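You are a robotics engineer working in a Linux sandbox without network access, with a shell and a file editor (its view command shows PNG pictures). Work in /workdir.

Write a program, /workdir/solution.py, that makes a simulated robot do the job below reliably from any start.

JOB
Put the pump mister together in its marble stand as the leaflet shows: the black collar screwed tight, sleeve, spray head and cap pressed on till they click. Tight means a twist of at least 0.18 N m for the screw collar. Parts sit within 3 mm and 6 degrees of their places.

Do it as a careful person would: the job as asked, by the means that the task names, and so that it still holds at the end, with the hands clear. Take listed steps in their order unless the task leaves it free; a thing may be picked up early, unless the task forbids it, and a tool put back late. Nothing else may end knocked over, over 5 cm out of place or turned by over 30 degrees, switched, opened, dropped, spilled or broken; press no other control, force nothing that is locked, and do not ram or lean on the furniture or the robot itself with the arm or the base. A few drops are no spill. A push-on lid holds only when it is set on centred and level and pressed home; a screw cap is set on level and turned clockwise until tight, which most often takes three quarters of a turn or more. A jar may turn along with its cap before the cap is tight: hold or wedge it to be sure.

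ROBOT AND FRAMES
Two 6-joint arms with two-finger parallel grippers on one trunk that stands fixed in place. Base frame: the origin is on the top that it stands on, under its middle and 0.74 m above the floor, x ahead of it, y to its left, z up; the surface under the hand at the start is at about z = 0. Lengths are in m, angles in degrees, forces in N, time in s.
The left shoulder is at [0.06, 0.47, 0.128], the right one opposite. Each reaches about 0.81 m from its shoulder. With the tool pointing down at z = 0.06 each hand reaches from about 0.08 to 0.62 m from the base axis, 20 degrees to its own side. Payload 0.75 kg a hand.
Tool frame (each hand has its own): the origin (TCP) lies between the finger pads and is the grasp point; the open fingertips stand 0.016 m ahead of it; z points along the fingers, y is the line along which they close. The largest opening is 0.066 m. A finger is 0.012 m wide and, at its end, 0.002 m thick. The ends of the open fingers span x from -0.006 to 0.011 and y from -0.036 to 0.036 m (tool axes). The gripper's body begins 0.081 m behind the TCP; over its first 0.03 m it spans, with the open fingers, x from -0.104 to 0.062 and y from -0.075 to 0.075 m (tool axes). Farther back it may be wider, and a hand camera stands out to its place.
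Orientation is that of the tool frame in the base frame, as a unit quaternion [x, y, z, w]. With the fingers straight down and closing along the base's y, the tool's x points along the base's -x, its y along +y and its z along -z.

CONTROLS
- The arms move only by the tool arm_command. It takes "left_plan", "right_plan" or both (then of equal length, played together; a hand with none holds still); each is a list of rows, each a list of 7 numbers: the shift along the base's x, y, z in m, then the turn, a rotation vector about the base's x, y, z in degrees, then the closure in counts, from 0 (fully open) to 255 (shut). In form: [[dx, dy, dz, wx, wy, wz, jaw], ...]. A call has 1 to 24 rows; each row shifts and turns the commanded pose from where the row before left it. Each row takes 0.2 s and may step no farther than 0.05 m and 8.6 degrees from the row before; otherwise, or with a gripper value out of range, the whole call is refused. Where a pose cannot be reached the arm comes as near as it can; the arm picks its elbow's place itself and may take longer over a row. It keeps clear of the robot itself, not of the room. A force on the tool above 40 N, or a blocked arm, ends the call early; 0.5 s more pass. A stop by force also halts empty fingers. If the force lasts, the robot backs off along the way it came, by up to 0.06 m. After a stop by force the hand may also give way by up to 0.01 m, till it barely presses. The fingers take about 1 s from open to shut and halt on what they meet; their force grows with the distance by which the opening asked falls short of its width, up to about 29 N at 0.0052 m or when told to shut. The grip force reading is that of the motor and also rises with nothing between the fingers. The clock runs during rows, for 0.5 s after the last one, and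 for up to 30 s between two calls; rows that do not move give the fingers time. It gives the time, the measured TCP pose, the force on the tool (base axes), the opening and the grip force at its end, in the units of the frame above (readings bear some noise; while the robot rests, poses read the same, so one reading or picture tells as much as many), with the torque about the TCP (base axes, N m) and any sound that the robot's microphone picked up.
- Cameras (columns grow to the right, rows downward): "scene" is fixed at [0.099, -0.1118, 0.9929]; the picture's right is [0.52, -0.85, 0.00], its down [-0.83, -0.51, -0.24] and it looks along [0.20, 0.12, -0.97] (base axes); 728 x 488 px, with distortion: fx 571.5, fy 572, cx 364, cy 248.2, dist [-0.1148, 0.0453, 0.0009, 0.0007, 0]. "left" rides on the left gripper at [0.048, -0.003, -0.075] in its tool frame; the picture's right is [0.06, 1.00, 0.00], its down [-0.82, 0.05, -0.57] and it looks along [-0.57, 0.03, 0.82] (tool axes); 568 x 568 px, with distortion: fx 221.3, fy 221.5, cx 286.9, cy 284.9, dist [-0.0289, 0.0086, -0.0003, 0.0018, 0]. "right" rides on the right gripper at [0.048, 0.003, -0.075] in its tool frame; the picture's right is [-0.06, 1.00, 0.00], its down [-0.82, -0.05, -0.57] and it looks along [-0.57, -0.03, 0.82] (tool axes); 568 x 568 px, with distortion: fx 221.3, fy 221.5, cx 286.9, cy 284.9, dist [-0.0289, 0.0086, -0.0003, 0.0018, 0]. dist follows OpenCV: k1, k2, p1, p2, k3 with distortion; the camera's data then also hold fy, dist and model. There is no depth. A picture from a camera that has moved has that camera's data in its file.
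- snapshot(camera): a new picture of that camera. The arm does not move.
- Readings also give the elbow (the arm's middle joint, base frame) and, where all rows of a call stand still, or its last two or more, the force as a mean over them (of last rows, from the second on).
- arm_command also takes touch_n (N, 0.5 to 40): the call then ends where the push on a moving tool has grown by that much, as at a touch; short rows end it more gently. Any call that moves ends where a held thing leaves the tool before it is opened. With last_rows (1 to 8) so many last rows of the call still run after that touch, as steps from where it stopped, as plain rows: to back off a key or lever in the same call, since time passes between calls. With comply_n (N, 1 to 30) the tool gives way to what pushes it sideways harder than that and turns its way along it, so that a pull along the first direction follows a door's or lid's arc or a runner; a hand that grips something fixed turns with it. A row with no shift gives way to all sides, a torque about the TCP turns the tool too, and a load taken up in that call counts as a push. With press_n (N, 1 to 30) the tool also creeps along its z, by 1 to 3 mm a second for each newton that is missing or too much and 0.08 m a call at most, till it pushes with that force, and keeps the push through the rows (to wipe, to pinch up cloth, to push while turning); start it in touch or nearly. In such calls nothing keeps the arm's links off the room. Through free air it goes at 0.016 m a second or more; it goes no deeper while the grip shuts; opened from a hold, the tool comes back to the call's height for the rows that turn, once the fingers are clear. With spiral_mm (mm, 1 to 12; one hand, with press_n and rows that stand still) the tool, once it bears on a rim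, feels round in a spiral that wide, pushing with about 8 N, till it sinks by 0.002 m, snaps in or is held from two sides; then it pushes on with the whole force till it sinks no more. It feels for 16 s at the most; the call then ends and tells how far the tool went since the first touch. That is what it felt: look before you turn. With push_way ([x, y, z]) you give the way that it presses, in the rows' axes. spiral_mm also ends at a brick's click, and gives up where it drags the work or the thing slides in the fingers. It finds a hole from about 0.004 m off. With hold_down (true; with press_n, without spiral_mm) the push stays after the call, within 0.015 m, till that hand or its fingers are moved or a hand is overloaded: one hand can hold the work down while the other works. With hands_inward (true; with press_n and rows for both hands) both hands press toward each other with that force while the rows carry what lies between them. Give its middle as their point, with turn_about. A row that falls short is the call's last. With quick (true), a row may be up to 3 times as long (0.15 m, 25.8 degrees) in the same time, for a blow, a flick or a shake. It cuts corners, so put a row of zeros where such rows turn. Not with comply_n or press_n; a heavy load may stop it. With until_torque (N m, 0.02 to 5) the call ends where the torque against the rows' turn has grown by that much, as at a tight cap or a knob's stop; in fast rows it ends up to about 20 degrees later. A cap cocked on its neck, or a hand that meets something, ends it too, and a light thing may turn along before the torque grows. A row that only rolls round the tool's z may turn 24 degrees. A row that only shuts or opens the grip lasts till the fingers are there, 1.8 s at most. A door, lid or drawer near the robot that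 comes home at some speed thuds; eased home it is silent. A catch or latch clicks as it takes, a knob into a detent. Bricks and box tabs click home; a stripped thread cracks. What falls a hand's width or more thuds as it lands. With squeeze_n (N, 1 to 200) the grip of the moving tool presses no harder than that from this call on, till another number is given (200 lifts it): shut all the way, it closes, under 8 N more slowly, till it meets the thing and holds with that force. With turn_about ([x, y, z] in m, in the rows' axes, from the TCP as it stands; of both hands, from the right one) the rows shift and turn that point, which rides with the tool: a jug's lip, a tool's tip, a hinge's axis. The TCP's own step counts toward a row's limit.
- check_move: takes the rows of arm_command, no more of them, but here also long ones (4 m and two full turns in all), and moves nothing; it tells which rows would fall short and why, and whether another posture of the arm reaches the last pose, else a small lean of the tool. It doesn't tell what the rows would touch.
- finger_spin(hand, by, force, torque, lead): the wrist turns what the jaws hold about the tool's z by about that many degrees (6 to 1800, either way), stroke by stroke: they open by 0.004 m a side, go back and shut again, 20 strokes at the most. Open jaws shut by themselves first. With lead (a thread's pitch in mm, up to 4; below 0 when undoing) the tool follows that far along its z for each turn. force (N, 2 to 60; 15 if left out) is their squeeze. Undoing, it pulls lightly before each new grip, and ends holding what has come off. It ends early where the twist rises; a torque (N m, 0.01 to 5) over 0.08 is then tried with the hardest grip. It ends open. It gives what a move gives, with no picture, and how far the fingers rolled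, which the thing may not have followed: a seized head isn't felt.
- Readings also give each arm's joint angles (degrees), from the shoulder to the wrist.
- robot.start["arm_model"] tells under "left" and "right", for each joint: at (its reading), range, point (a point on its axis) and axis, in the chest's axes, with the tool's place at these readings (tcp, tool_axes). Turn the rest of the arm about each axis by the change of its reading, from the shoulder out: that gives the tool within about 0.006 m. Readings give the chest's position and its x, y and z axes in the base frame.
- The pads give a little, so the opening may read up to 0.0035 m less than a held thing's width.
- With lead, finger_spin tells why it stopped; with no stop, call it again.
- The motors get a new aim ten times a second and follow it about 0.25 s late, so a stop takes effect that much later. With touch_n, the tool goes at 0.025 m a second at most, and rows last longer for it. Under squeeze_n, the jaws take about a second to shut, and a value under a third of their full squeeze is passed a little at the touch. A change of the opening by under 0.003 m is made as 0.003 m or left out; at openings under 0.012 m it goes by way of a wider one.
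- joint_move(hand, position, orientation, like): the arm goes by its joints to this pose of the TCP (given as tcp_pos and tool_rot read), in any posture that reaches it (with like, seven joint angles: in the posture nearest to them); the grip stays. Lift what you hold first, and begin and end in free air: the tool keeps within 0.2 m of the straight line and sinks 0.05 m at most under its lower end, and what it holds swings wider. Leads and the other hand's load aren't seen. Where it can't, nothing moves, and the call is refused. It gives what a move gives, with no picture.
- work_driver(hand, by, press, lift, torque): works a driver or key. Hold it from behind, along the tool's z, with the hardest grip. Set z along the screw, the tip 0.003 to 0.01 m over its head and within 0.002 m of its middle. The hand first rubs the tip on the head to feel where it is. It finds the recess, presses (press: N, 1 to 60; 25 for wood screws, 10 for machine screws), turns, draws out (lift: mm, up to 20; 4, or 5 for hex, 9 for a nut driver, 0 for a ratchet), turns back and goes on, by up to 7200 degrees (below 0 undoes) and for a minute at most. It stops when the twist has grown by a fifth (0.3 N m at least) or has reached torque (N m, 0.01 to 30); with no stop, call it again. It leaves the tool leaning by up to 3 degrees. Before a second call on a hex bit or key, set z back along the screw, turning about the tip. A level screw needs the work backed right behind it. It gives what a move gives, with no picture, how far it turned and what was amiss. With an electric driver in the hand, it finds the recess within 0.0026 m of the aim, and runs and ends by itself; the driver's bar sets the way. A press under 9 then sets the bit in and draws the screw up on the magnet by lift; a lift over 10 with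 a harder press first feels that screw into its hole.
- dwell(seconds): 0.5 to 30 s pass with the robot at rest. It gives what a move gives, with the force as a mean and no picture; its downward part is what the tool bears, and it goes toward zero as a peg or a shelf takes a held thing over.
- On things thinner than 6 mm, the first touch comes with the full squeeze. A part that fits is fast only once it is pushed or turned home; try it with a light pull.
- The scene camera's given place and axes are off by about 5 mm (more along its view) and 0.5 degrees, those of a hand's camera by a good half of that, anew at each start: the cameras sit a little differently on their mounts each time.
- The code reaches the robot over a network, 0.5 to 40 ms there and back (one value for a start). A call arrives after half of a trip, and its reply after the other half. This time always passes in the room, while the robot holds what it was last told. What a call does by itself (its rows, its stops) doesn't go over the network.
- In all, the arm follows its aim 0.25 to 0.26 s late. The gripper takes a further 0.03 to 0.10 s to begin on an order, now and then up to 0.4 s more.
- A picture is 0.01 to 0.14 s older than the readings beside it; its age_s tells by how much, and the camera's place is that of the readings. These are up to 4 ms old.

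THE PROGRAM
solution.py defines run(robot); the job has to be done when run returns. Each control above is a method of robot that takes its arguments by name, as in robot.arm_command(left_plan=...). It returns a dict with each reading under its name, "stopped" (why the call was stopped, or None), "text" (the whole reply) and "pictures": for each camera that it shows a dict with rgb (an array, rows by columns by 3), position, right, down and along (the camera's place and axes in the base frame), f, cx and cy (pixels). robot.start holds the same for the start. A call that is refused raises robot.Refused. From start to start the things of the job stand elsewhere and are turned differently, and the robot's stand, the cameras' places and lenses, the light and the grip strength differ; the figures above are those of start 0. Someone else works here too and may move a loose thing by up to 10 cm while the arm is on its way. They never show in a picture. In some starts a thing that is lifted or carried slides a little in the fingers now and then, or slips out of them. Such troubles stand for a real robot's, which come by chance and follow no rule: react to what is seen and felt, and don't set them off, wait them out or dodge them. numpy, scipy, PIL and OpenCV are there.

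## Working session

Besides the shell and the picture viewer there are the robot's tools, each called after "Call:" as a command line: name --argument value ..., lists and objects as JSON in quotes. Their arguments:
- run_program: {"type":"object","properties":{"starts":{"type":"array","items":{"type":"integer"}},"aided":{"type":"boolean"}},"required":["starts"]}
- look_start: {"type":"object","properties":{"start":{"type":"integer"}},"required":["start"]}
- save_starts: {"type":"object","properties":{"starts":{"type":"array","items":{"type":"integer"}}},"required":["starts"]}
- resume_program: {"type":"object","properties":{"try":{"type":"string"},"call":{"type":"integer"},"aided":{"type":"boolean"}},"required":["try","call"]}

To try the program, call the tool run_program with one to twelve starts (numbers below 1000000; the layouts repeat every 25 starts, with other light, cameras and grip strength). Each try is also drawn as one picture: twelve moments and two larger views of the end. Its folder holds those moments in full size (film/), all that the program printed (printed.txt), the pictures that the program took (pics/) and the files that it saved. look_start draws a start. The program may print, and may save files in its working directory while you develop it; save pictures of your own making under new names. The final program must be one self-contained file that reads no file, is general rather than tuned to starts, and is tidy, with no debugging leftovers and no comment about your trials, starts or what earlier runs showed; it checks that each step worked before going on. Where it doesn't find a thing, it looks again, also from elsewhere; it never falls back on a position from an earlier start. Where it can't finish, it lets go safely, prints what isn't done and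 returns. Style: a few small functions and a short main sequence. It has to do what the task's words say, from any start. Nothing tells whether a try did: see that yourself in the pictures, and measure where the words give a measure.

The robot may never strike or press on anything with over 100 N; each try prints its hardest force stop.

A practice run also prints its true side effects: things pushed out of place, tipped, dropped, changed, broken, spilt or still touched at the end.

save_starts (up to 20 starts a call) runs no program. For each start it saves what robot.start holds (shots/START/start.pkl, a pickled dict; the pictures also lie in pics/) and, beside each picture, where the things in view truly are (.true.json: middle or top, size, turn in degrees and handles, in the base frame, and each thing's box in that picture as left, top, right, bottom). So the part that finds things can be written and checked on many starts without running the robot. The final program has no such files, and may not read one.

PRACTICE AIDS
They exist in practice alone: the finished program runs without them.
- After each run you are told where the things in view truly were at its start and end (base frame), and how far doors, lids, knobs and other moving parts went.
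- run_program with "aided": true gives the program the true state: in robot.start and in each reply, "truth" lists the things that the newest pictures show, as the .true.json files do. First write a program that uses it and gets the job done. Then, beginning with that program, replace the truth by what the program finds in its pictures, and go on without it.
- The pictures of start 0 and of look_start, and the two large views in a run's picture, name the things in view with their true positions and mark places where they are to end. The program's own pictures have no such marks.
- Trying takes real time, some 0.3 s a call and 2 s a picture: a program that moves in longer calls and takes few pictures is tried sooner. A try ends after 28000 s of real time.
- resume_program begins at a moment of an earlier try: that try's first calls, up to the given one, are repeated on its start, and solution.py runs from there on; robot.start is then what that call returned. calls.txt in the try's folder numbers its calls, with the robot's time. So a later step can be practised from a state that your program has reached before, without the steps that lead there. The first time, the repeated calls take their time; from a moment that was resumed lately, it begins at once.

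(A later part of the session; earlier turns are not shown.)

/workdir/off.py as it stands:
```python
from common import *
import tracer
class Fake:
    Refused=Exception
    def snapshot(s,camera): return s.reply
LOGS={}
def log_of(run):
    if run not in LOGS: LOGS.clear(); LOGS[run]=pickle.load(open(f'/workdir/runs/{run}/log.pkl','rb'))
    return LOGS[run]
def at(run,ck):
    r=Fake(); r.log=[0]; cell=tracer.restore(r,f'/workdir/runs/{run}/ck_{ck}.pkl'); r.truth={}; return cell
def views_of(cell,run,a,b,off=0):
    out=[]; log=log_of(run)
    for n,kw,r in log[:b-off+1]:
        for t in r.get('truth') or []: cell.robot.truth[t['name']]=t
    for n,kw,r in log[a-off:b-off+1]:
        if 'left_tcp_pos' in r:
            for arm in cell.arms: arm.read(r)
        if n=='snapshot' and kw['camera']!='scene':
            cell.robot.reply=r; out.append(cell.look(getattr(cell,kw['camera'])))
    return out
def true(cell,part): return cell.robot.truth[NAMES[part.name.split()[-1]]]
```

```bash
cd /workdir; cat t44.py; tail -5 /tmp/plan_after2.txt; cat src/a_base.py src/b_arm.py
```

```text
from off import *
import re
from multiprocessing import Pool
def job(a):
    run,ck=a
    cell=at(run,ck); p=cell.todo()[0]
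    if p.pose is None: return ''
    try: arm,pitch,tg=plan_transfer(cell,p)
    except Trouble as e: return f'{run} {ck} {p.name} TROUBLE'
    hold=hold_at(p,pitch); pts,w=gripper_points(p.width+OPENING); o=[]
    for P in (p.pose,place_of(cell,p) if tg is None else tg):
        c,tool=best_tool(cell,arm,p,P,hold); rm=room(cell,arm,carry(tool,pts),p); o+=['c%.1f free %.1f slack %.0f'%(c,(rm/w).min(),arm.slack(tool)/DEG)]
    return f'{run} {ck} {p.name} {arm.side} {pitch/DEG:.0f} '+('goal' if tg is None else str((tg[:2,3]/MM).round()))+' '+' | '.join(o)
jobs=[]
for d in sorted(glob.glob('runs/03[35]*')):
    for l in open(d+'/dev.txt'):
        m=re.match(r'(\d+) == advance',l)
        if m: jobs.append((d[5:],m.group(1)))
with Pool(4) as P:
    for r in P.imap(job,jobs): print(r,flush=True)
035_start71 338 spray head right 10 goal c0.4 free 1.1 slack 35 | c0.0 free 2.3 slack 45
035_start71 401 spray head right -127 [ 340. -200.] c1.5 free 0.9 slack 21 | c2.2 free 0.4 slack 29
035_start71 428 spray head right 53 [232.  20.] c2.5 free 0.4 slack 23 | c1.2 free 1.4 slack 11
035_start71 458 spray head right -10 goal c0.0 free 1.5 slack 22 | c0.1 free 2.3 slack 19
035_start71 545 cap left 20 goal c0.1 free 3.8 slack 21 | c0.2 free 2.4 slack 28
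"""Puts the pump mister together in its marble stand.

The arms' readings are several degrees off, so the program first calibrates both arms
and all cameras against the work board. Each part is then found by its colour, measured
by its edges, picked up, measured again in the hand, set in its place and checked.
Lengths are in metres and angles in radians unless a name says otherwise.
"""
from dataclasses import dataclass, field

import cv2
import numpy as np
from numpy.linalg import inv, norm
from scipy.ndimage import gaussian_filter, gaussian_filter1d
from scipy.spatial import KDTree
from scipy.spatial.transform import Rotation

MM = 0.001
DEG = np.pi / 180
X, Y, Z = np.eye(3)


class Trouble(Exception):
    """A step did not work; the text says why."""


# ---------------------------------------------------------------- poses (4 x 4)

def pose(rotation, position=(0, 0, 0)):
    """A pose, or a stack of poses, from rotation matrices and positions."""
    stack = np.broadcast_shapes(np.shape(rotation)[:-2], np.shape(position)[:-1])
    result = np.zeros(stack + (4, 4))
    result[..., :3, :3], result[..., :3, 3], result[..., 3, 3] = rotation, position, 1
    return result


def shift(position):
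    return pose(np.eye(3), position)


def turn(axis, angle):
    """Rotation about an axis through the origin; an array of angles gives a stack."""
    angle = np.asarray(angle, float)
    vectors = angle.reshape(-1, 1) * axis
    return pose(Rotation.from_rotvec(vectors).as_matrix().reshape(angle.shape + (3, 3)))


def nudge(twist):
    """Pose for a small shift and rotation vector."""
    return pose(Rotation.from_rotvec(twist[3:]).as_matrix(), twist[:3])


def difference(goal, start):
    """Shift and rotation vector, in base axes, that lead from one pose to another."""
    rotation = Rotation.from_matrix(goal[:3, :3] @ start[:3, :3].T)
    return np.r_[goal[:3, 3] - start[:3, 3], rotation.as_rotvec()]


def adjoint(frame):
    """Turns a twist in the frame's own axes into a twist about the base origin."""
    rotation, result = frame[:3, :3], np.zeros((6, 6))
    result[:3, :3] = result[3:, 3:] = rotation
    result[:3, 3:] = np.cross(frame[:3, 3], rotation.T).T
    return result


def carry(frame, points):
    """Points given in a frame, or in each of a stack of frames, as seen from outside it."""
    origin = frame[:3, 3] if frame.ndim == 2 else frame[:, None, :3, 3]
    return points @ np.swapaxes(frame[..., :3, :3], -1, -2) + origin


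def unit(vectors):
    return vectors / (norm(vectors, axis=-1, keepdims=True) + 1e-12)


def ramp(value, low, high):
    """0 at low and before, 1 at high and beyond."""
    return np.clip((value - low) / (high - low), 0, 1)


def heading(vector):
    return np.arctan2(vector[1], vector[0])


def leaning(position, azimuth, tilt, roll=0.0):
    """Tool pose that points down, leans toward an azimuth and is rolled about itself."""
    return shift(position) @ turn(Z, azimuth) @ turn(Y, np.pi - tilt) @ turn(Z, roll)


# ---------------------------------------------------------------- arms

JOINT_LOW = np.array([-150, -70, 24, -110, 14, -168]) * DEG
JOINT_HIGH = np.array([150, 66, 165, 110, 120, 168]) * DEG
JOINT_FRICTION = np.array([0.1, 0.64, 0.48, 0.15, 0.16, 0.17]) * DEG
JOINT_SAG = np.array([0, -2.0, -1.3, -3.5, -3.5, 0]) * DEG   # per metre of lever
MAX_GAP = 0.066
TOUCH = 8.0         # upward force, N, beyond what the joints' friction feigns


def jaw_for(gap):
    """The closure, in counts, that leaves this gap between the fingers."""
    return round(float(np.interp(gap, (0, 0.0099, 0.05, MAX_GAP), (255, 220, 60, 0))))


class Arm:
    """One arm: its kinematics, its calibration and its friction-aware motion."""

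    def __init__(self, robot, side):
        self.robot, self.side = robot, side
        model = robot.start["arm_model"][side]
        shoulder, elbow, wrist = np.array(model["point"])[[1, 3, 5]]
        upper = elbow - shoulder
        self.shoulder = shoulder + robot.start["chest position"]
        self.links = norm(upper), norm(wrist - elbow), norm(model["tcp"] - wrist)
        self.crank = np.arccos(upper[2] / norm(upper)) - model["at"][1] * DEG
        self.error = np.zeros(18)           # joint zeros, base place, camera mount
        self.jaw = 0
        self.slip = 0                       # how far the waist's aim is ahead of the waist
        self.load = self.hold = None        # the part in the hand and its pose in the tool frame
        self.clicked = False
        self.read(robot.start)
        self.mount = inv(self.chain(self.q)[0]) @ camera_pose(robot.start["pictures"][side])
        self.command = self.q + self.sag(self.q)    # best estimate of the motors' aim

    def chain(self, q):
        """Nominal tool pose and the joints' twists for these joint angles."""
        upper, fore, hand = self.links
        crank = upper * np.array([np.sin(self.crank), 0, np.cos(self.crank)])
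        frame, twists = shift(self.shoulder), []
        for axis, angle, link in zip((Z, Y, Y, Z, Y, Z), q,
                                     (0 * Z, crank, fore * Z, 0 * Z, 0 * Z, hand * Z)):
            twists.append(adjoint(frame)[:, 3:] @ axis)
            frame = frame @ turn(axis, angle) @ shift(link)
        return frame, np.array(twists).T

    def unchain(self, tool):
        """Joint angles for nominal tool poses; out of reach, the arm comes out straight."""
        upper, fore, hand = self.links
        x, y, z = np.moveaxis(tool[..., :3, 3] - hand * tool[..., :3, 2] - self.shoulder, -1, 0)
        span, slope = np.sqrt(x * x + y * y + z * z), np.arctan2(np.hypot(x, y), z)
        rise = np.arccos(np.clip((upper ** 2 + span ** 2 - fore ** 2) / (2 * upper * span), -1, 1))
        fall = np.arccos(np.clip((fore ** 2 + span ** 2 - upper ** 2) / (2 * fore * span), -1, 1))
        waist, lift = np.arctan2(y, x), slope - rise - self.crank
        m = turn(Y, -slope - fall) @ turn(Z, -waist) @ tool
        return np.stack([waist, lift, slope + fall - lift, np.arctan2(m[..., 1, 2], m[..., 0, 2]),
                         np.arccos(np.clip(m[..., 2, 2], -1, 1)),
                         np.arctan2(m[..., 2, 1], -m[..., 2, 0])], -1)

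    def base(self):
        """How the arm as a whole sits off its nominal place."""
        return shift(self.shoulder) @ nudge(self.error[6:12]) @ shift(-self.shoulder)

    def tool(self, q=None):
        """True tool pose, now or at the given joint readings."""
        return self.base() @ self.chain((self.q if q is None else q) + self.error[:6])[0]

    def joints(self, tool):
        """Joint readings at which the tool truly has this pose."""
        return self.unchain(inv(self.base()) @ tool) - self.error[:6]

    def slack(self, tools):
        """How far the joints stay inside their working range; negative if out of reach."""
        q = self.joints(tools)
        return np.minimum(q - JOINT_LOW, JOINT_HIGH - q).min(-1)

    def jacobian(self, q, point=None):
        tool, twists = self.chain(q)
        return adjoint(shift(-(tool[:3, 3] if point is None else point))) @ twists

    def sag(self, q):
        """Extra command that the hand's weight calls for."""
        middle = carry(self.chain(q)[0], np.array([-0.02, 0, -0.1]))
        return -JOINT_SAG * self.jacobian(q, middle)[2]

    def read(self, reply):
        """Take in the readings of a reply."""
        self.reply = reply
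        rotation = Rotation.from_quat(reply[self.side + "_tool_rot"]).as_matrix()
        self.q = self.unchain(pose(rotation, reply[self.side + "_tcp_pos"]))
        self.gap = reply[self.side + "_finger_gap"]
        self.push = reply[self.side + "_ft_force"][2]
        self.twist = reply[self.side + "_ft_torque"][2]
        self.clicked |= "snap" in reply.get("heard", "")
        if self.load:
            self.load.pose = self.tool() @ self.hold

    def rows(self, command, pace):
        """Rows that take the commanded pose along a straight line to a new command."""
        start, end = self.chain(self.command)[0], self.chain(command)[0]
        line = end[:3, 3] - start[:3, 3]
        swing = np.abs(command - self.command).sum()
        count = int(max(norm(line) / pace, swing / (pace / 0.045 * 14 * DEG))) + 1
        while True:
            path = [self.chain(q)[0] for q in np.linspace(self.command, command, count + 1)]
            turns = [difference(b, a)[3:] / DEG for a, b in zip(path, path[1:])]
            if max(map(norm, turns)) < 8.4:
                self.command = command
                return [[*line / count, *w, self.jaw] for w in turns]
            count += 1

    def play(self, rows, **options):
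        """Play rows; returns False if a stop that the options ask for ends them early."""
        for first in range(0, len(rows), 24):
            plan = np.array(rows[first:first + 24], float).tolist()
            self.read(self.robot.arm_command(**{self.side + "_plan": plan}, **options))
            stop = self.reply["stopped"]
            if stop:
                self.command = self.q + self.sag(self.q)
            if self.load and self.gap < 0.4 * self.load.width:
                lost, self.load = self.load, None
                raise Trouble(f"the {lost.name} slipped out of the fingers")
            if stop and not options:
                raise Trouble(f"the {self.side} arm was {stop}")
            if stop:
                return False
        return True

    def rest(self, count=1):
        return [[0, 0, 0, 0, 0, 0, self.jaw]] * count

    def lead(self, q, start):
        """The command that brings the joints from one reading to another."""
        return q + self.sag(q) + JOINT_FRICTION * np.clip((q - start) / (0.04 * DEG), -1, 1)

    def learn(self, before):
        """Update the estimate of the command from where the joints came to rest in free air."""
        free = self.q + self.sag(self.q)
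        possible = np.clip(self.command, free - 1.3 * JOINT_FRICTION, free + 1.3 * JOINT_FRICTION)
        moved = np.abs(self.q - before) > 0.15 * DEG
        self.command = possible + 0.6 * moved * (self.lead(self.q, before) - possible)
        self.slip = self.command[0] - self.q[0]

    def move(self, *tools, pace=0.045, settle=2):
        """Move through true tool poses in free air."""
        rows, q = [], self.q
        for tool in tools:
            before, q = q, self.joints(tool)
            rows += self.rows(self.lead(q, before), pace)
        self.play(rows + self.rest(settle))
        self.learn(before)

    def step_down(self, tool, point, drop):
        """One step down that steers a point of the hand over its place at this tool pose."""
        miss = difference(tool @ shift(point), self.tool() @ shift(point))
        miss = np.r_[0.7 * np.clip(miss[:2], -3 * MM, 3 * MM), -drop, 0.4 * miss[3:]]
        step = np.linalg.solve(self.jacobian(self.q, carry(self.chain(self.q)[0], point)), miss)
        before, play = self.q[0], JOINT_FRICTION[0]
        if abs(step[0]) > 0.015 * DEG:      # take up the play of the waist's friction
            step[0] += np.sign(step[0]) * max(play - np.sign(step[0]) * self.slip, 0)
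        self.play(self.rows(self.command + step, 0.004) + self.rest())
        self.slip = np.clip(self.slip + step[0] - self.q[0] + before, -play, play)

    def sink(self, tool, point, height, stride=10 * MM, drag=0):
        """Come down step by step to a height over a tool pose; returns False at a touch."""
        for _ in range(50):
            level = carry(self.tool(), point)[2]
            way = level - carry(tool, point)[2] - height
            if way < 0.6 * MM:
                return True
            drop = np.clip(0.5 * way, min(way, 2 * MM), stride)
            self.step_down(tool, point, drop)
            if self.push > TOUCH + drag and level - carry(self.tool(), point)[2] < drop / 2:
                break
        return False

    def relax(self):
        """End a push: the stop at the first change of force sets the aim back to the tool."""
        rise = np.linalg.solve(self.jacobian(self.q), np.r_[8 * MM * Z, 0, 0, 0])
        self.play(self.rows(self.command + rise, 2 * MM), touch_n=1)

    def rise(self, height):
        """Go straight up."""
        start = self.tool()
        self.move(*(shift(Z * h) @ start for h in np.linspace(0, height, 6)[1:]), pace=0.012)

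    def roll(self, angle, **options):
        """Turn the hand about its own axis."""
        return self.play(self.rows(self.command + np.r_[0, 0, 0, 0, 0, angle], 0.045), **options)

    def grip(self, gap):
        """Open or shut the fingers to this gap and wait for them."""
        self.jaw = jaw_for(gap)
        self.play(self.rest(3))
```

```bash
cd /workdir; cat src/g_plan.py src/h_work.py
```

```text
# ---------------------------------------------------------------- keeping clear

# Sections of a finger in mm: z, least and greatest x, least and greatest y from the pad outward.
FINGER = np.array([(-60, -20, 22, 7, 36), (-48, -26, 25, 6, 36), (-36, -21, 20, 5, 36),
                   (-18.5, -14.5, 15, 3, 17), (16.5, -2.5, 9, 0, 2)])


def distance_to_things(cell, points, skip=None):
    return np.min([thing.shape.distance(carry(inv(thing.pose), points))
                   for thing in cell.obstacles(skip)], 0)


def clearance(cell, points, skip=None):
    """Roughly how far points are from the table, the leaflet, the trunk and all things."""
    x, y, z = np.moveaxis(carry(inv(cell.fixture("board")), points), -1, 0)
    board = np.maximum.reduce([np.abs(x) - BOARD_SIZE[0] / 2, np.abs(y) - BOARD_SIZE[1] / 2,
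                               z - BOARD_SIZE[2]])
    leaflet = np.maximum(0.8 * (BOARD_SIZE[0] / 2 + 0.015 - x) + 0.57 * z, np.abs(y) - LEAFLET_SPAN)
    trunk = norm(points[..., :2], axis=-1) - 0.058
    return np.minimum.reduce([z, board, leaflet, trunk, distance_to_things(cell, points, skip)])


def gripper_points(gap):
    """Points on a gripper in its tool frame, and how much room each would like."""
    points = []
    for z in (16.5, 10, 2, -8, -18, -28, -38, -48, -60):
        low, high, inner, outer = (np.interp(z, FINGER[:, 0], column) for column in FINGER.T[1:])
        points += [(x, side * (y + gap / MM / 2), z) for x in np.linspace(low, high, 3)
                   for y in (inner, outer) for side in (-1, 1)]
    boxes = (np.mgrid[-25:25:5j, -75:75:13j, -100:-72:2j],      # the fingers' rail
             np.mgrid[37:62:3j, -14:14:3j, -95:-70:2j],         # the camera
             np.mgrid[-110:-38:6j, -30:30:5j, -135:-93:2j])     # the bracket opposite
    wrist = (section(z, 45, count=10)[0] for z in (-140, -170, -200))
    points = np.r_[points, *(box.reshape(3, -1).T for box in boxes), *wrist] * MM
    return points, np.interp(points[:, 2], (-0.06, 0.01), (15 * MM, 3 * MM))


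def room(cell, arm, points, skip):
    """How far points of a hand are from everything else, the parked other hand included."""
    other = carry(viewpoint(cell.other(arm), *PARKED), gripper_points(MAX_GAP)[0])
    apart = KDTree(other).query(points, distance_upper_bound=0.1)[0] - 20 * MM
    if cell.pump in cell.obstacles(skip):       # its stem is thin enough to pass between the points
        stem = carry(cell.pump.pose, Z * 96 * MM)
        apart = np.minimum(apart, norm(points - stem, axis=-1) - 9 * MM)
    return np.minimum(clearance(cell, points, skip), apart)


def raised(tools, height):
    return shift(Z * height) @ tools


def aloft(arm, tool, height):
    """The tool brought up to a height, leaning outward as far as the arm's reach demands."""
    position = np.r_[tool[:2, 3], max(tool[2, 3], height)]
    axis = unit(np.cross(position - arm.shoulder, Z))
    tools = shift(position) @ turn(axis, np.arange(0, 50, 5) * DEG) @ pose(tool[:3, :3])
    return tools[np.argmax(np.minimum(arm.slack(tools), 0))]


def way_through(arm, corners, step):
    """Tool poses along a path of joint angles, so many degrees apart."""
    tools = []
    for start, end in zip(corners, corners[1:]):
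        length = np.abs(end - start) @ (1, 1, 1, 0.4, 0.4, 0.3) / DEG
        tools += [arm.tool(q) for q in np.linspace(start, end, int(length / step + 1.95))[1:]]
    return np.array(tools or [arm.tool(corners[-1])])


def swept(arm, tools):
    """Points of the hand and its load at these tool poses, and where the load might swing to."""
    hand, part = carry(tools, gripper_points(arm.gap)[0]), arm.load
    if not part:
        return hand
    hanging = np.concatenate([section(-share * part.hang, 1.3 * part.shape.radius, count=8)[0]
                              for share in (0.5, 1)])
    return np.concatenate([hand, carry(tools @ arm.hold, part.shape.points[::4]),
                           tools[:, None, :3, 3] + hanging], 1)


def travel(cell, arm, goal):
    """Move from free air to free air, as high over the things as it takes to stay well clear."""
    ends = swept(arm, np.array([arm.tool(), goal]))
    room_at_ends, best = room(cell, arm, ends, arm.load), (-np.inf, None)
    room_at_ends -= 0.2 * np.abs(room_at_ends)
    for height in np.arange(0.14, 0.33, 0.03):
        corners = [arm.q, *(arm.joints(aloft(arm, tool, height)) for tool in (arm.tool(), goal)),
                   arm.joints(goal)]
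        path = swept(arm, way_through(arm, corners, 3))
        wanted = (room_at_ends + 0.3 * norm((path[:, None] - ends)[..., :2], axis=-1)).min(1)
        spare = (room(cell, arm, path, arm.load) - np.minimum(wanted, 0.028)).min()
        if spare > best[0] + 1 * MM:
            best = spare, corners
        if spare > -1 * MM:
            break
    arm.move(*way_through(arm, best[1], 9))


def park(cell, arm):
    travel(cell, arm, viewpoint(arm, *PARKED))


# ---------------------------------------------------------------- choosing grasps

PITCHES = np.array([0, 10, 20, 30, 37, 45, 53, 60, 75, 90, 105, 120, 127, 135, 143, 150, 180])
PITCHES = np.r_[PITCHES, -PITCHES[1:-1]] * DEG
OPENING = 0.014         # how much wider than a part the fingers open
LOOK_HEIGHT = 0.05      # the last look at a part is taken from this far over the grasp
STEEPEST = {"": np.pi, "snap": 40 * DEG, "screw": 0}    # pitch with which a part can be fastened


def hold_at(part, pitch):
    """The part's pose in the tool frame, with the tool at this angle to its axis."""
    height = part.grip * MM if abs(pitch) < 100 * DEG else part.shape.height - part.grip * MM
    pad = np.array([0 if part.fastening == "screw" and pitch == 0 else 3, 0, 16.5 - part.bite]) * MM
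    return shift(pad) @ turn(Y, pitch - np.pi) @ shift(-Z * height)


def depth(cell, part, at):
    """How deep a part at this pose sits in the work or in the holder."""
    sockets = [each for each in (place_of(cell, part), cell.holder.pose) if each is not None]
    return part.entry * MM * any(norm((at - each)[:2, 3]) < 0.01 for each in sockets)


def headroom(cell, part, at):
    """How far a part at this pose has to be lifted to be free."""
    return depth(cell, part, at) + 0.015 if depth(cell, part, at) else 0.05


def hidden(cell, part, at, eyes):
    """From which eyes a loose part at this pose cannot be seen."""
    spots = np.tile(carry(at, part.shape.middle), (len(eyes), 1))
    return blocked(cell, spots, eyes, part) & (depth(cell, part, at) == 0)


def tool_costs(cell, arm, part, tools):
    """How much speaks against each tool pose: things near the hand, a bent wrist, a lean."""
    points, wanted = gripper_points(part.width + OPENING)
    free = (room(cell, arm, carry(tools, points), part) / wanted).min(-1)
    crowded = np.where(free < -0.2, np.inf, 3 * ramp(free, 1.5, 0) ** 2 + 6 * ramp(free, 0.3, -0.2))
    twisted = np.abs(arm.joints(tools)[:, [3, 5]]) @ (0.3, 0.1)
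    return crowded + twisted + 1.5 * (1 + tools[:, 2, 2]) + 3 * np.abs(tools[:, 2, 1])


def best_tool(cell, arm, part, at, hold):
    """Cost and pose of the best tool pose that holds the part so when it is at this pose."""
    count = 4 if part.shape.square else 72
    tools = at @ turn(Z, np.arange(count) * 2 * np.pi / count) @ inv(hold)
    tools = tools[(tools[:, 2, 2] < -0.45) & (np.abs(tools[:, 2, 1]) < 0.32)]
    above = raised(tools, headroom(cell, part, at))
    slack = np.minimum(arm.slack(tools), arm.slack(above)) if len(tools) else np.zeros(0)
    tools, slack = tools[slack > 2 * DEG], slack[slack > 2 * DEG]
    if not len(tools):
        return np.inf, None
    eyes = (raised(tools, LOOK_HEIGHT) @ arm.mount)[:, :3, 3]
    cost = (tool_costs(cell, arm, part, tools) + ramp(slack, 15 * DEG, 0) ** 2
            + 2 * hidden(cell, part, at, eyes))
    return cost.min(), tools[cost.argmin()]


def best_spin(cell, arm, part, at, hold):
    """A part's pose, spun about its own axis to where the arm holds it best."""
    tool = best_tool(cell, arm, part, at, hold)[1]
    if tool is None:
        raise Trouble(f"the {arm.side} hand cannot hold the {part.name} as planned")
    return tool @ hold


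def grasp_costs(cell, part, at, final=False):
    """The cost of each arm and pitch for the part at this pose."""
    costs = np.full((2, len(PITCHES)), np.inf)
    for k, arm in enumerate(cell.arms):
        for n, pitch in enumerate(PITCHES):
            if not final or abs(pitch) <= STEEPEST[part.fastening]:
                costs[k, n] = best_tool(cell, arm, part, at, hold_at(part, pitch))[0]
    return costs


def free_spots(cell, part):
    """Two free spots on the board: one handy for both hands and one for the right hand."""
    spots = np.mgrid[-0.115:0.1:0.02, -0.2:0.2:0.02, 0:1].T.reshape(-1, 3) + Z * BOARD_SIZE
    spots = carry(cell.fixture("board"), spots)
    free = distance_to_things(cell, spots + Z * 5 * MM, part) - part.shape.radius
    strain = np.array([np.abs(norm(spots - arm.shoulder, axis=1) - 0.4) for arm in cell.arms])
    strain += 0.5 * ramp(free, 0.055, 0) ** 2
    return spots[[strain.max(0).argmin(), strain[1].argmin()]]


def stopovers(cell, part):
    """Poses in which the part can be put down to be taken up anew."""
    shape, poses = part.shape, []
    for spot in free_spots(cell, part):
        poses += [shape.resting(spot, yaw, 2) for yaw in np.arange(0, 360, 45) * DEG]
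        if part is not cell.pump:
            poses += [shape.resting(spot, 30 * k * DEG, 0) for k in range(3 if shape.square else 1)]
            poses += [shape.resting(spot, 0, 1)] * int(part.pose[2, 2] < -0.7)
    poses = [at for at in poses
             if distance_to_things(cell, carry(at, shape.points), part).min() > 8 * MM]
    return poses + [cell.holder.pose] * (part is cell.pump and cell.holder.pose is not None)


def plan_transfer(cell, part):
    """The first leg of the best way to a part's place: arm, pitch and stopover, if any."""
    poses = [part.pose, place_of(cell, part)]
    costs = [grasp_costs(cell, part, poses[0]), grasp_costs(cell, part, poses[1], True)]
    for k, arm in enumerate(cell.arms):     # shun what has gone wrong again and again
        costs[0][k] += 0.3 * sum(np.abs(PITCHES - pitch) < 18 * DEG
                                 for tried, pitch in part.failed if tried is arm) ** 2
    if (costs[0] + costs[1]).min() > 4:
        poses += stopovers(cell, part)
        costs += [grasp_costs(cell, part, at) for at in poses[2:]]
    costs = np.array(costs).reshape(len(poses), -1)
    legs = (costs[:, None] + costs).min(-1) + 2
    remaining = np.where(np.arange(len(poses)) == 1, 0, np.inf)
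    for _ in range(3):
        remaining = np.minimum(remaining, (legs + remaining).min(1))
    target = 1 + (legs[0] + remaining)[1:].argmin()
    if np.isinf(legs[0, target] + remaining[target]):
        raise Trouble(f"neither hand can take up the {part.name} where it is")
    arm, pitch = divmod((costs[0] + costs[target]).argmin(), len(PITCHES))
    return cell.arms[arm], PITCHES[pitch], poses[target] if target > 1 else None


# ---------------------------------------------------------------- handling

def look_again(cell, part, view):
    """Make sure from close by that a part is still where it was found, and the same way up."""
    reaches, other_way = (6, 4, 2, 2), flipped(part)
    share = fit(cell, [part], [view], reaches, RESTING)[0]
    if share < 0.45 and fit(cell, [part], [view], reaches, ANYWHERE / 3)[0] < 0.55:
        raise Trouble(f"the {part.name} is no longer where it was")
    measured, part.pose, standing = part.pose, other_way, abs(other_way[2, 2]) > 0.7
    if standing and fit(cell, [part], [view], reaches, RESTING)[0] > max(share + 0.1, 0.6):
        raise Trouble(f"the {part.name} is the other way up")
    part.pose = measured


def reach_down(arm, tool):
    """Come down to a tool pose, and once more if the joints stick or jump on the way."""
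    for stride, drag in ((10, 0), (4, 3)):
        arm.move(raised(tool, 0.025), pace=0.01)
        arm.sink(tool, 0 * Z, 1 * MM, stride * MM, drag)
        if abs((arm.tool() - tool)[2, 3]) < 3 * MM:
            return True
    return False


def grasp(cell, arm, part, hold):
    """Close the fingers on a part so that they hold it in this way."""
    part.pose = best_spin(cell, arm, part, part.pose, hold)
    arm.grip(part.width + OPENING)
    travel(cell, arm, raised(part.pose @ inv(hold), LOOK_HEIGHT))
    view = cell.look(arm)
    if not hidden(cell, part, part.pose, view.eye[None]):
        look_again(cell, part, view)
    if not reach_down(arm, part.pose @ inv(hold)):
        raise Trouble(f"the fingers did not get down to the {part.name}")
    arm.grip(0)
    if abs(arm.gap - part.width + 1.5 * MM) > 4 * MM:
        raise Trouble(f"the fingers did not close on the {part.name}")
    hold = inv(arm.tool()) @ part.pose
    arm.load, arm.hold = part, shift(-Y * carry(hold, Z * part.grip * MM)) @ hold
    arm.clicked = part.fast = False


def bring(cell, arm, at, height):
    """Carry the held part to a height over a pose, arriving from above."""
    tool = at @ inv(arm.hold)
    travel(cell, arm, raised(tool, height + 16 * MM))
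    arm.move(raised(tool, height + 5 * MM), pace=0.01)
    arm.sink(tool, arm.hold[:3, 3], height)


def measure_hold(cell, arm, view):
    """Measure how a part sits in the hand: as grasped, slid down, or swung round the pads.

    Returns whether the view showed it.
    """
    part, best = arm.load, (0.28, None)
    pad, held = arm.tool() @ shift(Z * (16.5 - part.bite) * MM), part.pose
    away = Z * np.sign(part.shape.height / 2 - carry(inv(held), pad[:3, 3])[2])
    sways, swung = np.array([0, -1, 1]) * part.sway, np.arange(-120, 121, 12)
    firm, loose = np.array([(1, 1, 0.9, 0.2, part.sway, 0.5), (4, 1, 4, 0.5, 6, 1)])
    for slides, swings, play, handicap in (((0,), sways, firm, 0), ((3, 6, 10), sways, firm, 0.07),
                                           ((0, 12), swung, loose, 0.2)):
        poses = [pad @ turn(Y, swing * DEG) @ inv(pad) @ held @ shift(away * slide * MM)
                 for slide in slides for swing in swings]
        share, _, at = choose_pose(cell, part, [view], poses, play, pad)
        if share - handicap > best[0]:
            best = share, at
        if best[0] > 0.65 - handicap:
            break
    part.pose = held if best[1] is None else best[1]
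    arm.hold = inv(arm.tool()) @ part.pose
    if part.pose[:3, 2] @ held[:3, 2] < np.cos(12 * DEG):
        raise Trouble(f"the {part.name} has swung round in the hand")
    return best[1] is not None


def lower(arm, at):
    """Lower the held part toward a pose till it bears on something."""
    if arm.sink(at @ inv(arm.hold), arm.hold[:3, 3], -12 * MM, 3.5 * MM, arm.load.drag):
        raise Trouble(f"the {arm.load.name} met nothing where it should have come to rest")


def release(cell, arm):
    """Let go of a part that stands by itself, and rise clear of it and of what it stands on."""
    arm.relax()
    part, arm.load = arm.load, None
    arm.grip(part.width + 18 * MM)
    below = [part] + (cell.work() if depth(cell, part, part.pose) else [])
    top = max(carry(thing.pose, thing.shape.points)[:, 2].max() for thing in below)
    arm.rise(max(top - arm.tool()[2, 3], 0) + 0.034)


def hover(cell, arm, at):
    """Bring the held part over a pose, so high that it is free however it hangs."""
    drop = (at @ inv(arm.hold))[2, 3] - carry(at, arm.load.shape.points)[:, 2].min()
    bring(cell, arm, at, depth(cell, arm.load, at) + max(arm.load.hang - drop, 12 * MM))


def set_down(cell, arm, at):
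    """Lower the held part to a pose, or onto whatever it meets on the way, and let go."""
    part = arm.load
    for height, stride in ((10, 10), (-20, 3.5)):
        arm.sink(at @ inv(arm.hold), arm.hold[:3, 3], height * MM, stride * MM)
    release(cell, arm)
    part.pose = settled(cell, part, shift(np.r_[part.pose[:2, 3], at[2, 3]]) @ pose(at[:3, :3]))


def put_away(cell, arm):
    """Get rid of the held part: leave it in its place if it is in, else put it down."""
    part = arm.load
    if over_seat(cell, part) < part.inside:
        return release(cell, arm)
    arm.relax()
    arm.rise(part.entry * MM + 0.01 if over_seat(cell, part) < part.entry else 0.02)
    ways = [best_tool(cell, arm, part, at, arm.hold) for at in stopovers(cell, part)]
    tool = min(ways, key=lambda way: way[0])[1]
    if tool is None:        # it cannot rest in the way it is held, so it has to tip over
        tool = leaning(free_spots(cell, part)[0], 0, 0)
        tool[2, 3] += max(tool[2, 3] - carry(tool @ arm.hold, part.shape.points)[:, 2].min(), 0.02)
    hover(cell, arm, tool @ arm.hold)
    set_down(cell, arm, tool @ arm.hold)


def clear_hands(cell):
    """Put down whatever is held, open both hands and take them out of the way."""
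    for arm in sorted(cell.arms, key=lambda arm: not arm.load):
        for _ in range(3):
            try:
                if arm.load:
                    put_away(cell, arm)
                elif arm.tool()[2, 3] < 0.18:
                    arm.grip(arm.gap + 12 * MM)
                    arm.rise(0.04)
                arm.jaw = jaw_for(MAX_GAP)
                park(cell, arm)
                break
            except (Trouble, ValueError, cell.robot.Refused) as trouble:
                print(f"Letting go, because {trouble}.")
                arm.load = None


# ---------------------------------------------------------------- assembling

def look_at_work(cell, arm):
    """A view from a hand; the work is taken to be exactly where that hand sees it."""
    view = cell.look(arm)
    if not match_work(cell, [view], (8, 8, 6, 4, 3, 2), SHIFTED):
        raise Trouble("the stand is no longer where it was")
    return view


def feel_in(cell, arm, aim, width):
    """Lower the held part into its place, feeling round for the fit where it catches."""
    part = arm.load
    for _ in range(3):
        lower(arm, aim)
        if not part.inside < over_seat(cell, part) < np.inf or arm.clicked:
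            break
        if arm.play(arm.rest(3), spiral_mm=width, press_n=8, push_way=[0, 0, -1]):
            break
        aim = shift((part.pose - aim)[:3, 3] * (1, 1, 0)) @ aim
    return over_seat(cell, part) < part.inside or arm.clicked


def press_home(arm):
    """Push the held part straight down; returns whether it clicked."""
    start = arm.tool()
    for _ in range(16):
        if arm.clicked or arm.push > 33 or arm.tool()[2, 3] < start[2, 3] - 10 * MM:
            break
        arm.step_down(start, arm.hold[:3, 3], 3 * MM)
    return arm.clicked


def lift_off(cell, arm):
    """Lift the held part straight up till it is clear of the work."""
    part = arm.load
    arm.relax()
    arm.rise(max((place_of(cell, part) - part.pose)[2, 3] + part.entry * MM, 0) + 0.015)


def insert(cell, arm, spin):
    """Put the held part, turned so, into its place; lift it off and aim anew if that fails."""
    part = arm.load
    for width in (3, 5, 7):
        bring(cell, arm, place_of(cell, part) @ spin, (part.entry + 9) * MM)
        if not measure_hold(cell, arm, look_at_work(cell, arm)) and len(part.failed) < 3:
            raise Trouble(f"the {part.name} does not sit in the hand as it should")
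        if feel_in(cell, arm, place_of(cell, part) @ spin, width):
            if part.fastening != "snap" or press_home(arm):
                return
        lift_off(cell, arm)
    raise Trouble(f"the {part.name} does not go into its place")


def screw_tight(arm):
    """Turn the held part clockwise, stroke by stroke, till the wrist reads a firm twist."""
    for _ in range(14):
        if arm.q[5] > 120 * DEG:
            arm.grip(arm.load.width + 12 * MM)
            arm.roll(-160 * DEG - arm.q[5])
            arm.grip(0)
        if not arm.roll(min(160 * DEG - arm.q[5], 170 * DEG), until_torque=0.15):
            arm.roll(7 * DEG)
        if arm.twist > 0.29:
            return
    raise Trouble(f"the {arm.load.name} does not get tight")


def transfer(cell, arm, part, hold, stopover):
    """Pick a part up and set it down at a stopover, or, without one, fit it to the mister."""
    park(cell, cell.other(arm))
    grasp(cell, arm, part, hold)
    if over_seat(cell, part) > part.inside or (part.fastening == "snap" and not press_home(arm)):
        arm.rise(headroom(cell, part, part.pose))
        goal = place_of(cell, part)
        at = best_spin(cell, arm, part, goal if stopover is None else stopover, hold)
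        if stopover is not None:
            hover(cell, arm, at)
            measure_hold(cell, arm, cell.look(arm))
            return set_down(cell, arm, at)
        insert(cell, arm, inv(goal) @ at)
    if part.fastening == "screw":
        screw_tight(arm)
    part.fast = True
    release(cell, arm)
    if not check_seat(cell, part, [look_at_work(cell, arm)]):
        raise Trouble(f"the {part.name} is not seen on its seat")


def advance(cell, part):
    """Take a part one move further, and remember a grasp that has gone wrong."""
    if part.pose is None:
        raise Trouble(f"the {part.name} is not to be seen")
    arm, pitch, stopover = plan_transfer(cell, part)
    part.failed.append((arm, pitch))
    transfer(cell, arm, part, hold_at(part, pitch), stopover)
    part.failed.pop()


def finish(cell, part):
    """Keep at a part till it is done; after any mishap, clear the hands and look again."""
    for _ in range(16):
        try:
            if cell.known:
                advance(cell, part)
            else:
                if cell.tours:
                    clear_hands(cell)
                find_parts(cell)
        except (Trouble, ValueError, cell.robot.Refused) as trouble:
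            print(f"Looking again, because {trouble}.")
            cell.known = False
        if part.done:
            break
    return part.done


def run(robot):
    """Fit the parts in the leaflet's order, then take the hands clear."""
    cell = Cell(robot)
    try:
        for part in cell.parts:
            if not finish(cell, part):
                break
    finally:
        clear_hands(cell)
        print("Not done:", ", ".join(part.name for part in cell.todo()) or "nothing")
```

```bash
cd /workdir; python3 -c "import tracer"; time python3 t44.py > /tmp/plan_after3.txt 2>&1; diff /tmp/plan_after2.txt /tmp/plan_after3.txt | head -40; wc -l /tmp/plan_after*.txt; awk 'length>100' src/*.py
```

```text
99,100c99,100
< 033_start9 253 collar right 135 [222.  33.] c0.7 free 1.6 slack 39 | c1.1 free 1.2 slack 13
< 033_start9 283 collar right -45 [ 374. -256.] c1.1 free 1.2 slack 9 | c0.7 free 1.6 slack 38
---
> 033_start9 253 collar right 135 [222.  33.] c0.7 free 1.6 slack 37 | c1.1 free 1.2 slack 13
> 033_start9 283 collar right -45 [ 374. -256.] c1.1 free 1.2 slack 9 | c0.7 free 1.6 slack 37
  207 /tmp/plan_after.txt
  207 /tmp/plan_after2.txt
  207 /tmp/plan_after3.txt
  621 total
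real	1m37.848s
user	3m8.317s
sys	0m3.156s
```

```bash
cd /workdir; cat src/c_view.py src/d_cell.py
```

```text
# ---------------------------------------------------------------- pictures

def camera_pose(picture):
    axes = np.c_[picture["right"], picture["down"], picture["along"]]
    return pose(Rotation.from_matrix(axes).as_matrix(), picture["position"])


class View:
    """One picture, the pose of the camera that took it and where both hands were."""

    def __init__(self, picture, arm=None, arms=()):
        self.arm, self.given = arm, camera_pose(picture)
        self.focal = np.array([picture["f"], picture.get("fy", picture["f"])])
        self.centre = np.array([picture["cx"], picture["cy"]])
        self.lens = np.array(picture.get("dist", np.zeros(5)), float)
        self.rgb = cv2.GaussianBlur(picture["rgb"].astype(np.float32), (0, 0), 0.7)
        self.light = self.rgb.mean(2)
        self.warmth = (self.rgb[..., 0] - self.rgb[..., 2]) / (self.light + 25)
        self.size = np.array(self.light.shape[::-1])
        self.grey = np.full(3, np.median(self.light))   # the board's colour in this picture
        self.hidden = np.zeros(self.light.shape, np.uint8)
        self.hands = {each: (each.q, each.gap) for each in arms}
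        self.sightings = []
        self.place(self.given)
        if arm:
            self.hands[arm] = arm.unchain(self.given @ inv(arm.mount)), arm.gap

    def place(self, camera):
        self.camera, self.eye = camera, camera[:3, 3]

    def project(self, points):
        """Pixels of base-frame points; points far outside the view land at (-1000, -1000)."""
        local = (points - self.eye) @ self.camera[:3, :3]
        ahead = local[..., 2] > 0.35 * norm(local, axis=-1)
        x, y = np.moveaxis(local[..., :2] / np.where(ahead, local[..., 2], 1)[..., None], -1, 0)
        k1, k2, p1, p2, k3 = self.lens
        r2 = x * x + y * y
        radial = 1 + r2 * (k1 + r2 * (k2 + r2 * k3))
        flat = np.stack([x * radial + 2 * p1 * x * y + p2 * (r2 + 2 * x * x),
                         y * radial + 2 * p2 * x * y + p1 * (r2 + 2 * y * y)], -1)
        return np.where(ahead[..., None], flat * self.focal + self.centre, -1000.0)

    def inside(self, pixels, margin=4):
        return ((pixels >= margin) & (pixels < self.size - margin - 1)).all(-1)

    def sees(self, pixels):
        """Which pixels lie in the picture and not on a gripper."""
        spots = np.clip(pixels.round().astype(int), 0, self.size - 1)
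        return self.inside(pixels) & (self.hidden[spots[..., 1], spots[..., 0]] == 0)

    def tint(self, rgb):
        """Redness, yellowness and brightness of colours, each zero for the board's grey."""
        red, green, blue = np.moveaxis(np.log(rgb / self.grey + 0.03), -1, 0)
        return red - green, green - blue, (red + green + blue) / 3

    def across(self, points, outward, along):
        """Pixels of edge points, and unit steps across the edge toward its outer side."""
        pixels = self.project(points)
        tangent = unit(self.project(points + 1e-5 * along) - pixels)
        normal = np.c_[tangent[:, 1], -tangent[:, 0]]
        side = ((self.project(points + 1e-5 * outward) - pixels) * normal).sum(1)
        return pixels, normal * np.where(side < 0, -1, 1)[:, None]

    def leverage(self, points, normals):
        """How far edge points move across their edge for a twist about the base origin."""
        pixels = self.project(points)
        slope = np.stack([((self.project(points + 1e-5 * axis) - pixels) * normals).sum(1)
                          for axis in (X, Y, Z)], 1) / 1e-5
        return np.c_[slope, np.cross(points, slope)]


def sample(image, pixels):
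    grid = pixels.astype(np.float32)
    return cv2.remap(image, grid[..., 0], grid[..., 1], cv2.INTER_LINEAR,
                     borderMode=cv2.BORDER_REPLICATE)


def profiles(image, pixels, normals, reach):
    """Offsets along each normal, the image's slope there, and its values before and behind."""
    offsets = np.arange(-reach - 3, reach + 3.01, 0.5)
    line = pixels[:, None] + normals[:, None] * offsets[:, None]
    aside = normals[:, None, ::-1] * (1.0, -1.0)
    values = sum(sample(image, line + k * aside) for k in (-1, 0, 1)) / 3
    slope = 2 * gaussian_filter1d(values, 1.3, axis=1, order=1)
    return offsets[5:-5], slope[:, 5:-5], values[:, 1:-9], values[:, 9:-1]


def peaks(offsets, strength, favour=1.0):
    """Place and worth of each row's best peak; near and favoured ones are preferred."""
    middle, worth = strength[:, 1:-1], (strength * favour)[:, 1:-1]
    worth = worth * ((middle >= strength[:, :-2]) & (middle >= strength[:, 2:]))
    near = np.exp(-0.6 * (offsets[1:-1] / offsets[-1]) ** 2)
    rows, best = np.arange(len(strength)), np.argmax(worth * near, 1)
    low, top, high = (strength[rows, best + k] for k in range(3))
    fine = np.clip(0.5 * (low - high) / np.minimum(low - 2 * top + high, -1e-9), -1, 1)
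    return offsets[best + 1] + 0.5 * fine, worth[rows, best]


def robust_step(design, miss, prior, offset, reach, trust=1.0):
    """Least-squares step that ignores stray edges, and the weight that each edge got."""
    step = np.zeros(design.shape[1])
    for scale in np.geomspace(max(reach / 2, 0.8), max(reach / 8, 0.8), 6):
        weight = 1 / (1 + ((miss - design @ step) / scale) ** 2) ** 2
        weighted = design.T * weight * trust / (1.5 * scale) ** 2
        step = np.linalg.solve(weighted @ design + prior, weighted @ miss - prior @ offset)
    return step, weight


# ---------------------------------------------------------------- the work cell

BOARD_SIZE = np.array([0.289, 0.459, 0.012])
STAND_SIZE = np.array([0.12, 0.12, 0.036])
POCKET_SIZE = np.array([0.045, 0.045, 0.036])
LEAFLET_SPAN = 0.26     # the leaflet stands behind the board, no farther than this to either side
# Outline of a finger's tip in the tool frame, with y counted from the pad outward.
FINGERTIP = np.array([[15.2, 17.1, -18.5], [8.5, 0.2, 16.9],
                      [-1.6, 0.0, 16.3], [-21.3, 5.5, -36.9]]) * MM
FINGER_ROOT = np.array([[16.1, 35.9, -30.4], [25, 6.9, -45], [13, 52, -42],
                        [21.5, 6.3, -60.8], [-20, 8.2, -71], [-5, 36, -71]]) * MM
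ARM_DOUBT = np.r_[np.array([1.5, 1, 1, 4, 2, 4]) * DEG, [5 * MM] * 3, [0.6 * DEG] * 3,
                  [3 * MM] * 3, [0.3 * DEG] * 3]
SCENE_DOUBT = np.r_[[6 * MM] * 3, [0.6 * DEG] * 3]
PLACE_DOUBT = np.array([20 * MM, 20 * MM, 4 * DEG])
PLANAR = [0, 1, 5]


def rim_of_box(size, count, corner):
    """Points on the top edges of a box that stands on the origin, with outward normals."""
    outward = np.repeat([X, Y, -X, -Y], count, 0)
    along = np.cross(Z, outward)
    spread = np.tile(np.linspace(-1, 1, count), 4)[:, None]
    return outward * size / 2 + along * (size / 2 - corner) * spread + Z * size, outward, along


def finger_edges(gap):
    """Points on the outline of both fingertips, with outward normals and directions."""
    points, outward, along = [], [], []
    for side in (-1, 1):
        corners = (FINGERTIP + Y * gap / 2) * (1, side, 1)
        for k, share, out in ((0, np.linspace(0, 0.85, 10), X),
                              (1, np.linspace(0.2, 0.8, 4), -side * Y),
                              (2, np.linspace(0.06, 1, 14), -side * Y)):
            way = corners[k + 1] - corners[k]
            points += list(corners[k] + share[:, None] * way)
            outward += [out] * len(share)
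            along += [unit(way)] * len(share)
    return np.array(points), np.array(outward), np.array(along)


class Cell:
    """The robot, the board and the stand, all calibrated against each other."""

    def __init__(self, robot):
        self.robot = robot
        self.arms = self.left, self.right = Arm(robot, "left"), Arm(robot, "right")
        self.error = np.zeros(48)           # both arms, scene camera, board, stand
        self.left.error, self.right.error = self.error[:18], self.error[18:36]
        self.doubt = np.r_[ARM_DOUBT, ARM_DOUBT, SCENE_DOUBT, PLACE_DOUBT, PLACE_DOUBT]
        self.guess = {}                     # first estimates of the board's and stand's poses
        self.tours, self.known = 0, False   # surveys made, and whether the last one still holds
        self.parts = make_parts()
        self.pump, self.cap = self.parts[2], self.parts[6]
        self.stand, self.holder = Part("stand", STAND, black), Part("holder", HOLDER)

    def other(self, arm):
        return self.right if arm is self.left else self.left

    def obstacles(self, skip=None):
        return [thing for thing in (self.stand, self.holder, *self.parts)
                if thing is not skip and thing.pose is not None]

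    def todo(self):
        return [part for part in self.parts if not part.done]

    def work(self):
        """The stand and what has been put together in it so far."""
        return [self.stand] + [part for part in self.parts if part.done]

    def fixture(self, name):
        """Pose of the middle of the underside of the board or the stand."""
        twist = np.zeros(6)
        twist[PLANAR] = self.error[42:45] if name == "board" else self.error[45:48]
        return self.guess[name] @ nudge(twist)

    def look(self, arm=None):
        """A new view from a hand's camera, or from the scene camera."""
        name = arm.side if arm else "scene"
        view = View(self.robot.snapshot(camera=name)["pictures"][name], arm, self.arms)
        self.aim(view)
        self.cover(view)
        if self.guess:
            self.balance(view)
        return view

    def aim(self, view):
        """Give a view its true camera pose; returns that pose's slope along the errors."""
        slope, arm = np.zeros((6, 48)), view.arm
        if not arm:
            view.place(view.given @ nudge(self.error[36:42]))
            slope[:, 36:42] = adjoint(view.camera)
            return slope
        nominal, twists = arm.chain(view.hands[arm][0] + arm.error[:6])
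        view.tool = arm.base() @ nominal
        view.place(view.tool @ arm.mount @ nudge(arm.error[12:]))
        first = 0 if arm is self.left else 18
        slope[:, first:first + 18] = np.c_[twists, adjoint(shift(arm.shoulder)),
                                           adjoint(view.camera)]
        return slope

    def cover(self, view):
        """Mark the pixels of a view that show a finger or the camera's own gripper."""
        mask = np.zeros_like(view.hidden)
        mask[int(0.83 * len(mask)):] = bool(view.arm)
        for arm, (q, gap) in view.hands.items():
            for side in (-1, 1):
                corners = (np.r_[FINGERTIP, FINGER_ROOT] + Y * gap / 2) * (1, side, 1)
                pixels = view.project(carry(arm.tool(q), corners)).round().astype(np.int32)
                pixels = pixels[pixels[:, 0] != -1000]
                if len(pixels):
                    cv2.fillConvexPoly(mask, cv2.convexHull(pixels), 1)
        view.hidden = cv2.dilate(mask, np.ones((5, 5)))

    def balance(self, view):
        """Take a view's white balance and exposure from the bare board."""
        spots = (np.mgrid[-9:10, -9:10, 20:21].T.reshape(-1, 3) / 20) * BOARD_SIZE
        pixels = view.project(carry(self.fixture("board"), spots[norm(spots, axis=1) > 0.1]))
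        seen = view.sees(pixels)
        if seen.sum() > 12:
            view.grey = np.median(sample(view.rgb, pixels[None])[0, seen], 0)

    def frame(self, name, view):
        """Pose of the board, the stand or the fingers in a view."""
        return view.tool if name == "fingers" else self.fixture(name)

    def sight(self, view, name, reach):
        """Find the edges of the board, the stand or the fingers near where they should be."""
        frame = self.frame(name, view)
        if name == "fingers":
            model, image, least = finger_edges(view.hands[view.arm][1]), view.light, 4
        elif name == "board":
            model, image, least = rim_of_box(BOARD_SIZE, 50, 15 * MM), view.warmth, 0.03
        else:
            model, image, least = rim_of_box(STAND_SIZE, 20, 12 * MM), view.light, 2.5
        points, outward, along = carry(frame, model[0]), *(m @ frame[:3, :3].T for m in model[1:])
        pixels, normals = view.across(points, outward, along)
        offset, strength = peaks(*profiles(image, pixels, normals, reach)[:2])
        found = pixels + normals * offset[:, None]
        good = (view.inside if name == "fingers" else view.sees)(found) & (strength > least)
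        if name == "stand":
            good &= ((view.eye - points) * outward).sum(1) < -2 * MM
        view.sightings.append((name, model[0][good], found[good], normals[good]))

    def equations(self, view):
        """Slopes along the errors, and misses in pixels, of all that a view has sighted."""
        slope = self.aim(view)
        for name, local, found, normals in view.sightings:
            frame, motion = self.frame(name, view), -slope
            if name == "fingers":
                motion[:, np.arange(48) % 18 < 12] = 0
            else:
                first = 42 if name == "board" else 45
                motion[:, first:first + 3] = adjoint(frame)[:, PLANAR]
            points = carry(frame, local)
            yield (view.leverage(points, normals) @ motion,
                   ((found - view.project(points)) * normals).sum(1))

    def calibrate(self, views, reaches, names=("board", "stand", "fingers")):
        """Fit all errors to the views, searching for their edges ever more closely."""
        for reach in reaches:
            for view in views:
                self.aim(view)
                self.cover(view)
                view.sightings = []
                for name in names:
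                    if name != "fingers" or view.arm:
                        self.sight(view, name, reach)
            design, miss = map(np.concatenate, zip(*(
                pair for view in views for pair in self.equations(view))))
            self.error += robust_step(design, miss, np.diag(self.doubt ** -2), self.error, reach)[0]
        for view in views:
            self.aim(view)
            self.balance(view)


def from_above(views, grid, feature):
    """A picture feature averaged over the views at these points; zero where none sees them."""
    total, count = np.zeros((2,) + grid.shape[:-1])
    for view in views:
        pixels = view.project(grid)
        seen = view.sees(pixels)
        values = sample(feature(view), pixels)
        low, high = np.percentile(values[seen], (3, 60)) if seen.any() else (0, 1)
        total += seen * (np.clip((values - low) / (high - low + 1e-6), 0, 1) - 0.5)
        count += seen
    return total / np.maximum(count, 1)


def search_rectangle(views, size, middle, span, yaws, feature):
    """Rough pose of a rectangle inside which a picture feature is lower than around it."""
    steps = np.arange(-125, 126) * 4 * MM
    offsets = steps[:, None, None] * X + steps[:, None] * Y
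    image, best = from_above(views, middle + Z * size + offsets, feature), (-np.inf,)
    for yaw in yaws:
        local = offsets @ turn(Z, yaw)[:3, :3]
        outside = (np.abs(local) - size / 2)[..., :2].max(-1)
        outer, inner = np.abs(outside - 0.01) < 0.01, np.abs(outside + 0.03) < 0.03
        score = cv2.filter2D(image, -1, outer / outer.sum() - inner / inner.sum())
        score[(np.abs(local) > span)[..., :2].any(-1)] = -np.inf
        spot = np.unravel_index(score.argmax(), score.shape)
        if score[spot] > best[0]:
            best = score[spot], shift(middle + offsets[spot]) @ turn(Z, yaw)
    return best[1]


# Viewpoints of the right hand (x, y, z, lean and roll in degrees); the left's mirror them.
SURVEY = ((0.20, -0.30, 0.22, 0, 0), (0.36, -0.27, 0.20, 0, -50), (0.43, -0.14, 0.21, 12, -110),
          (0.34, -0.10, 0.19, 0, -30), (0.32, -0.02, 0.19, 35, 0), (0.33, -0.08, 0.20, 0, 65),
          (0.22, -0.03, 0.21, 10, 110), (0.17, -0.13, 0.21, 0, 25))
FARTHER = ((0.12, -0.42, 0.22, 0, 0), (0.42, -0.40, 0.21, 0, 0), (0.46, -0.27, 0.21, 12, 60))
PARKED = (0.17, -0.33, 0.23, 0, 0)


def viewpoint(arm, x, y, z, lean, roll):
    side = 1 if arm.side == "right" else -1
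    position = np.array([x, y * side, z])
    return leaning(position, heading(position - arm.shoulder), lean * DEG, roll * side * DEG)


def survey(cell):
    """Views of the board from many sides, others on each tour."""
    views, spots = [], np.array(FARTHER + SURVEY if cell.tours else SURVEY)
    if cell.tours:      # by now the mister may stand tall
        spots[:, 2] = np.maximum(spots[:, 2], 0.21)
        spots[:, 4] += 25 * np.sin(2.4 * cell.tours)
    cell.tours += 1
    cell.left.move(viewpoint(cell.left, *PARKED), settle=0)
    for arm in (cell.right, cell.left):
        for spot in spots:
            arm.move(viewpoint(arm, *spot))
            views.append(cell.look(arm))
        arm.move(viewpoint(arm, *PARKED), settle=0)
    return views


def find_fixtures(cell, views):
    """Find the board and the stand, and calibrate the arms and cameras against them."""
    views = views + [cell.look()]
    board = search_rectangle(views, BOARD_SIZE, 0.35 * X, 0.2, np.arange(-90, 90, 3) * DEG,
                             lambda view: view.warmth)
    cell.guess["board"], cell.error[42:] = board, 0
    cell.calibrate(views, (30, 30, 20, 12, 8, 4), ("board", "fingers"))
    stand, filled = cell.fixture("board") @ shift(Z * BOARD_SIZE), len(cell.work()) > 1

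    def light(view):    # a bottle in the pocket counts as dark
        return view.light * (1 - filled * teal(*view.tint(view.rgb)))
    for size, span in ((STAND_SIZE, (BOARD_SIZE - STAND_SIZE) / 2), (POCKET_SIZE, 0.04)):
        stand = search_rectangle(views, size, stand[:3, 3], span, [heading(stand[:3, 0])], light)
    cell.guess["stand"] = stand
    cell.calibrate(views, (8, 4, 3, 3))
```

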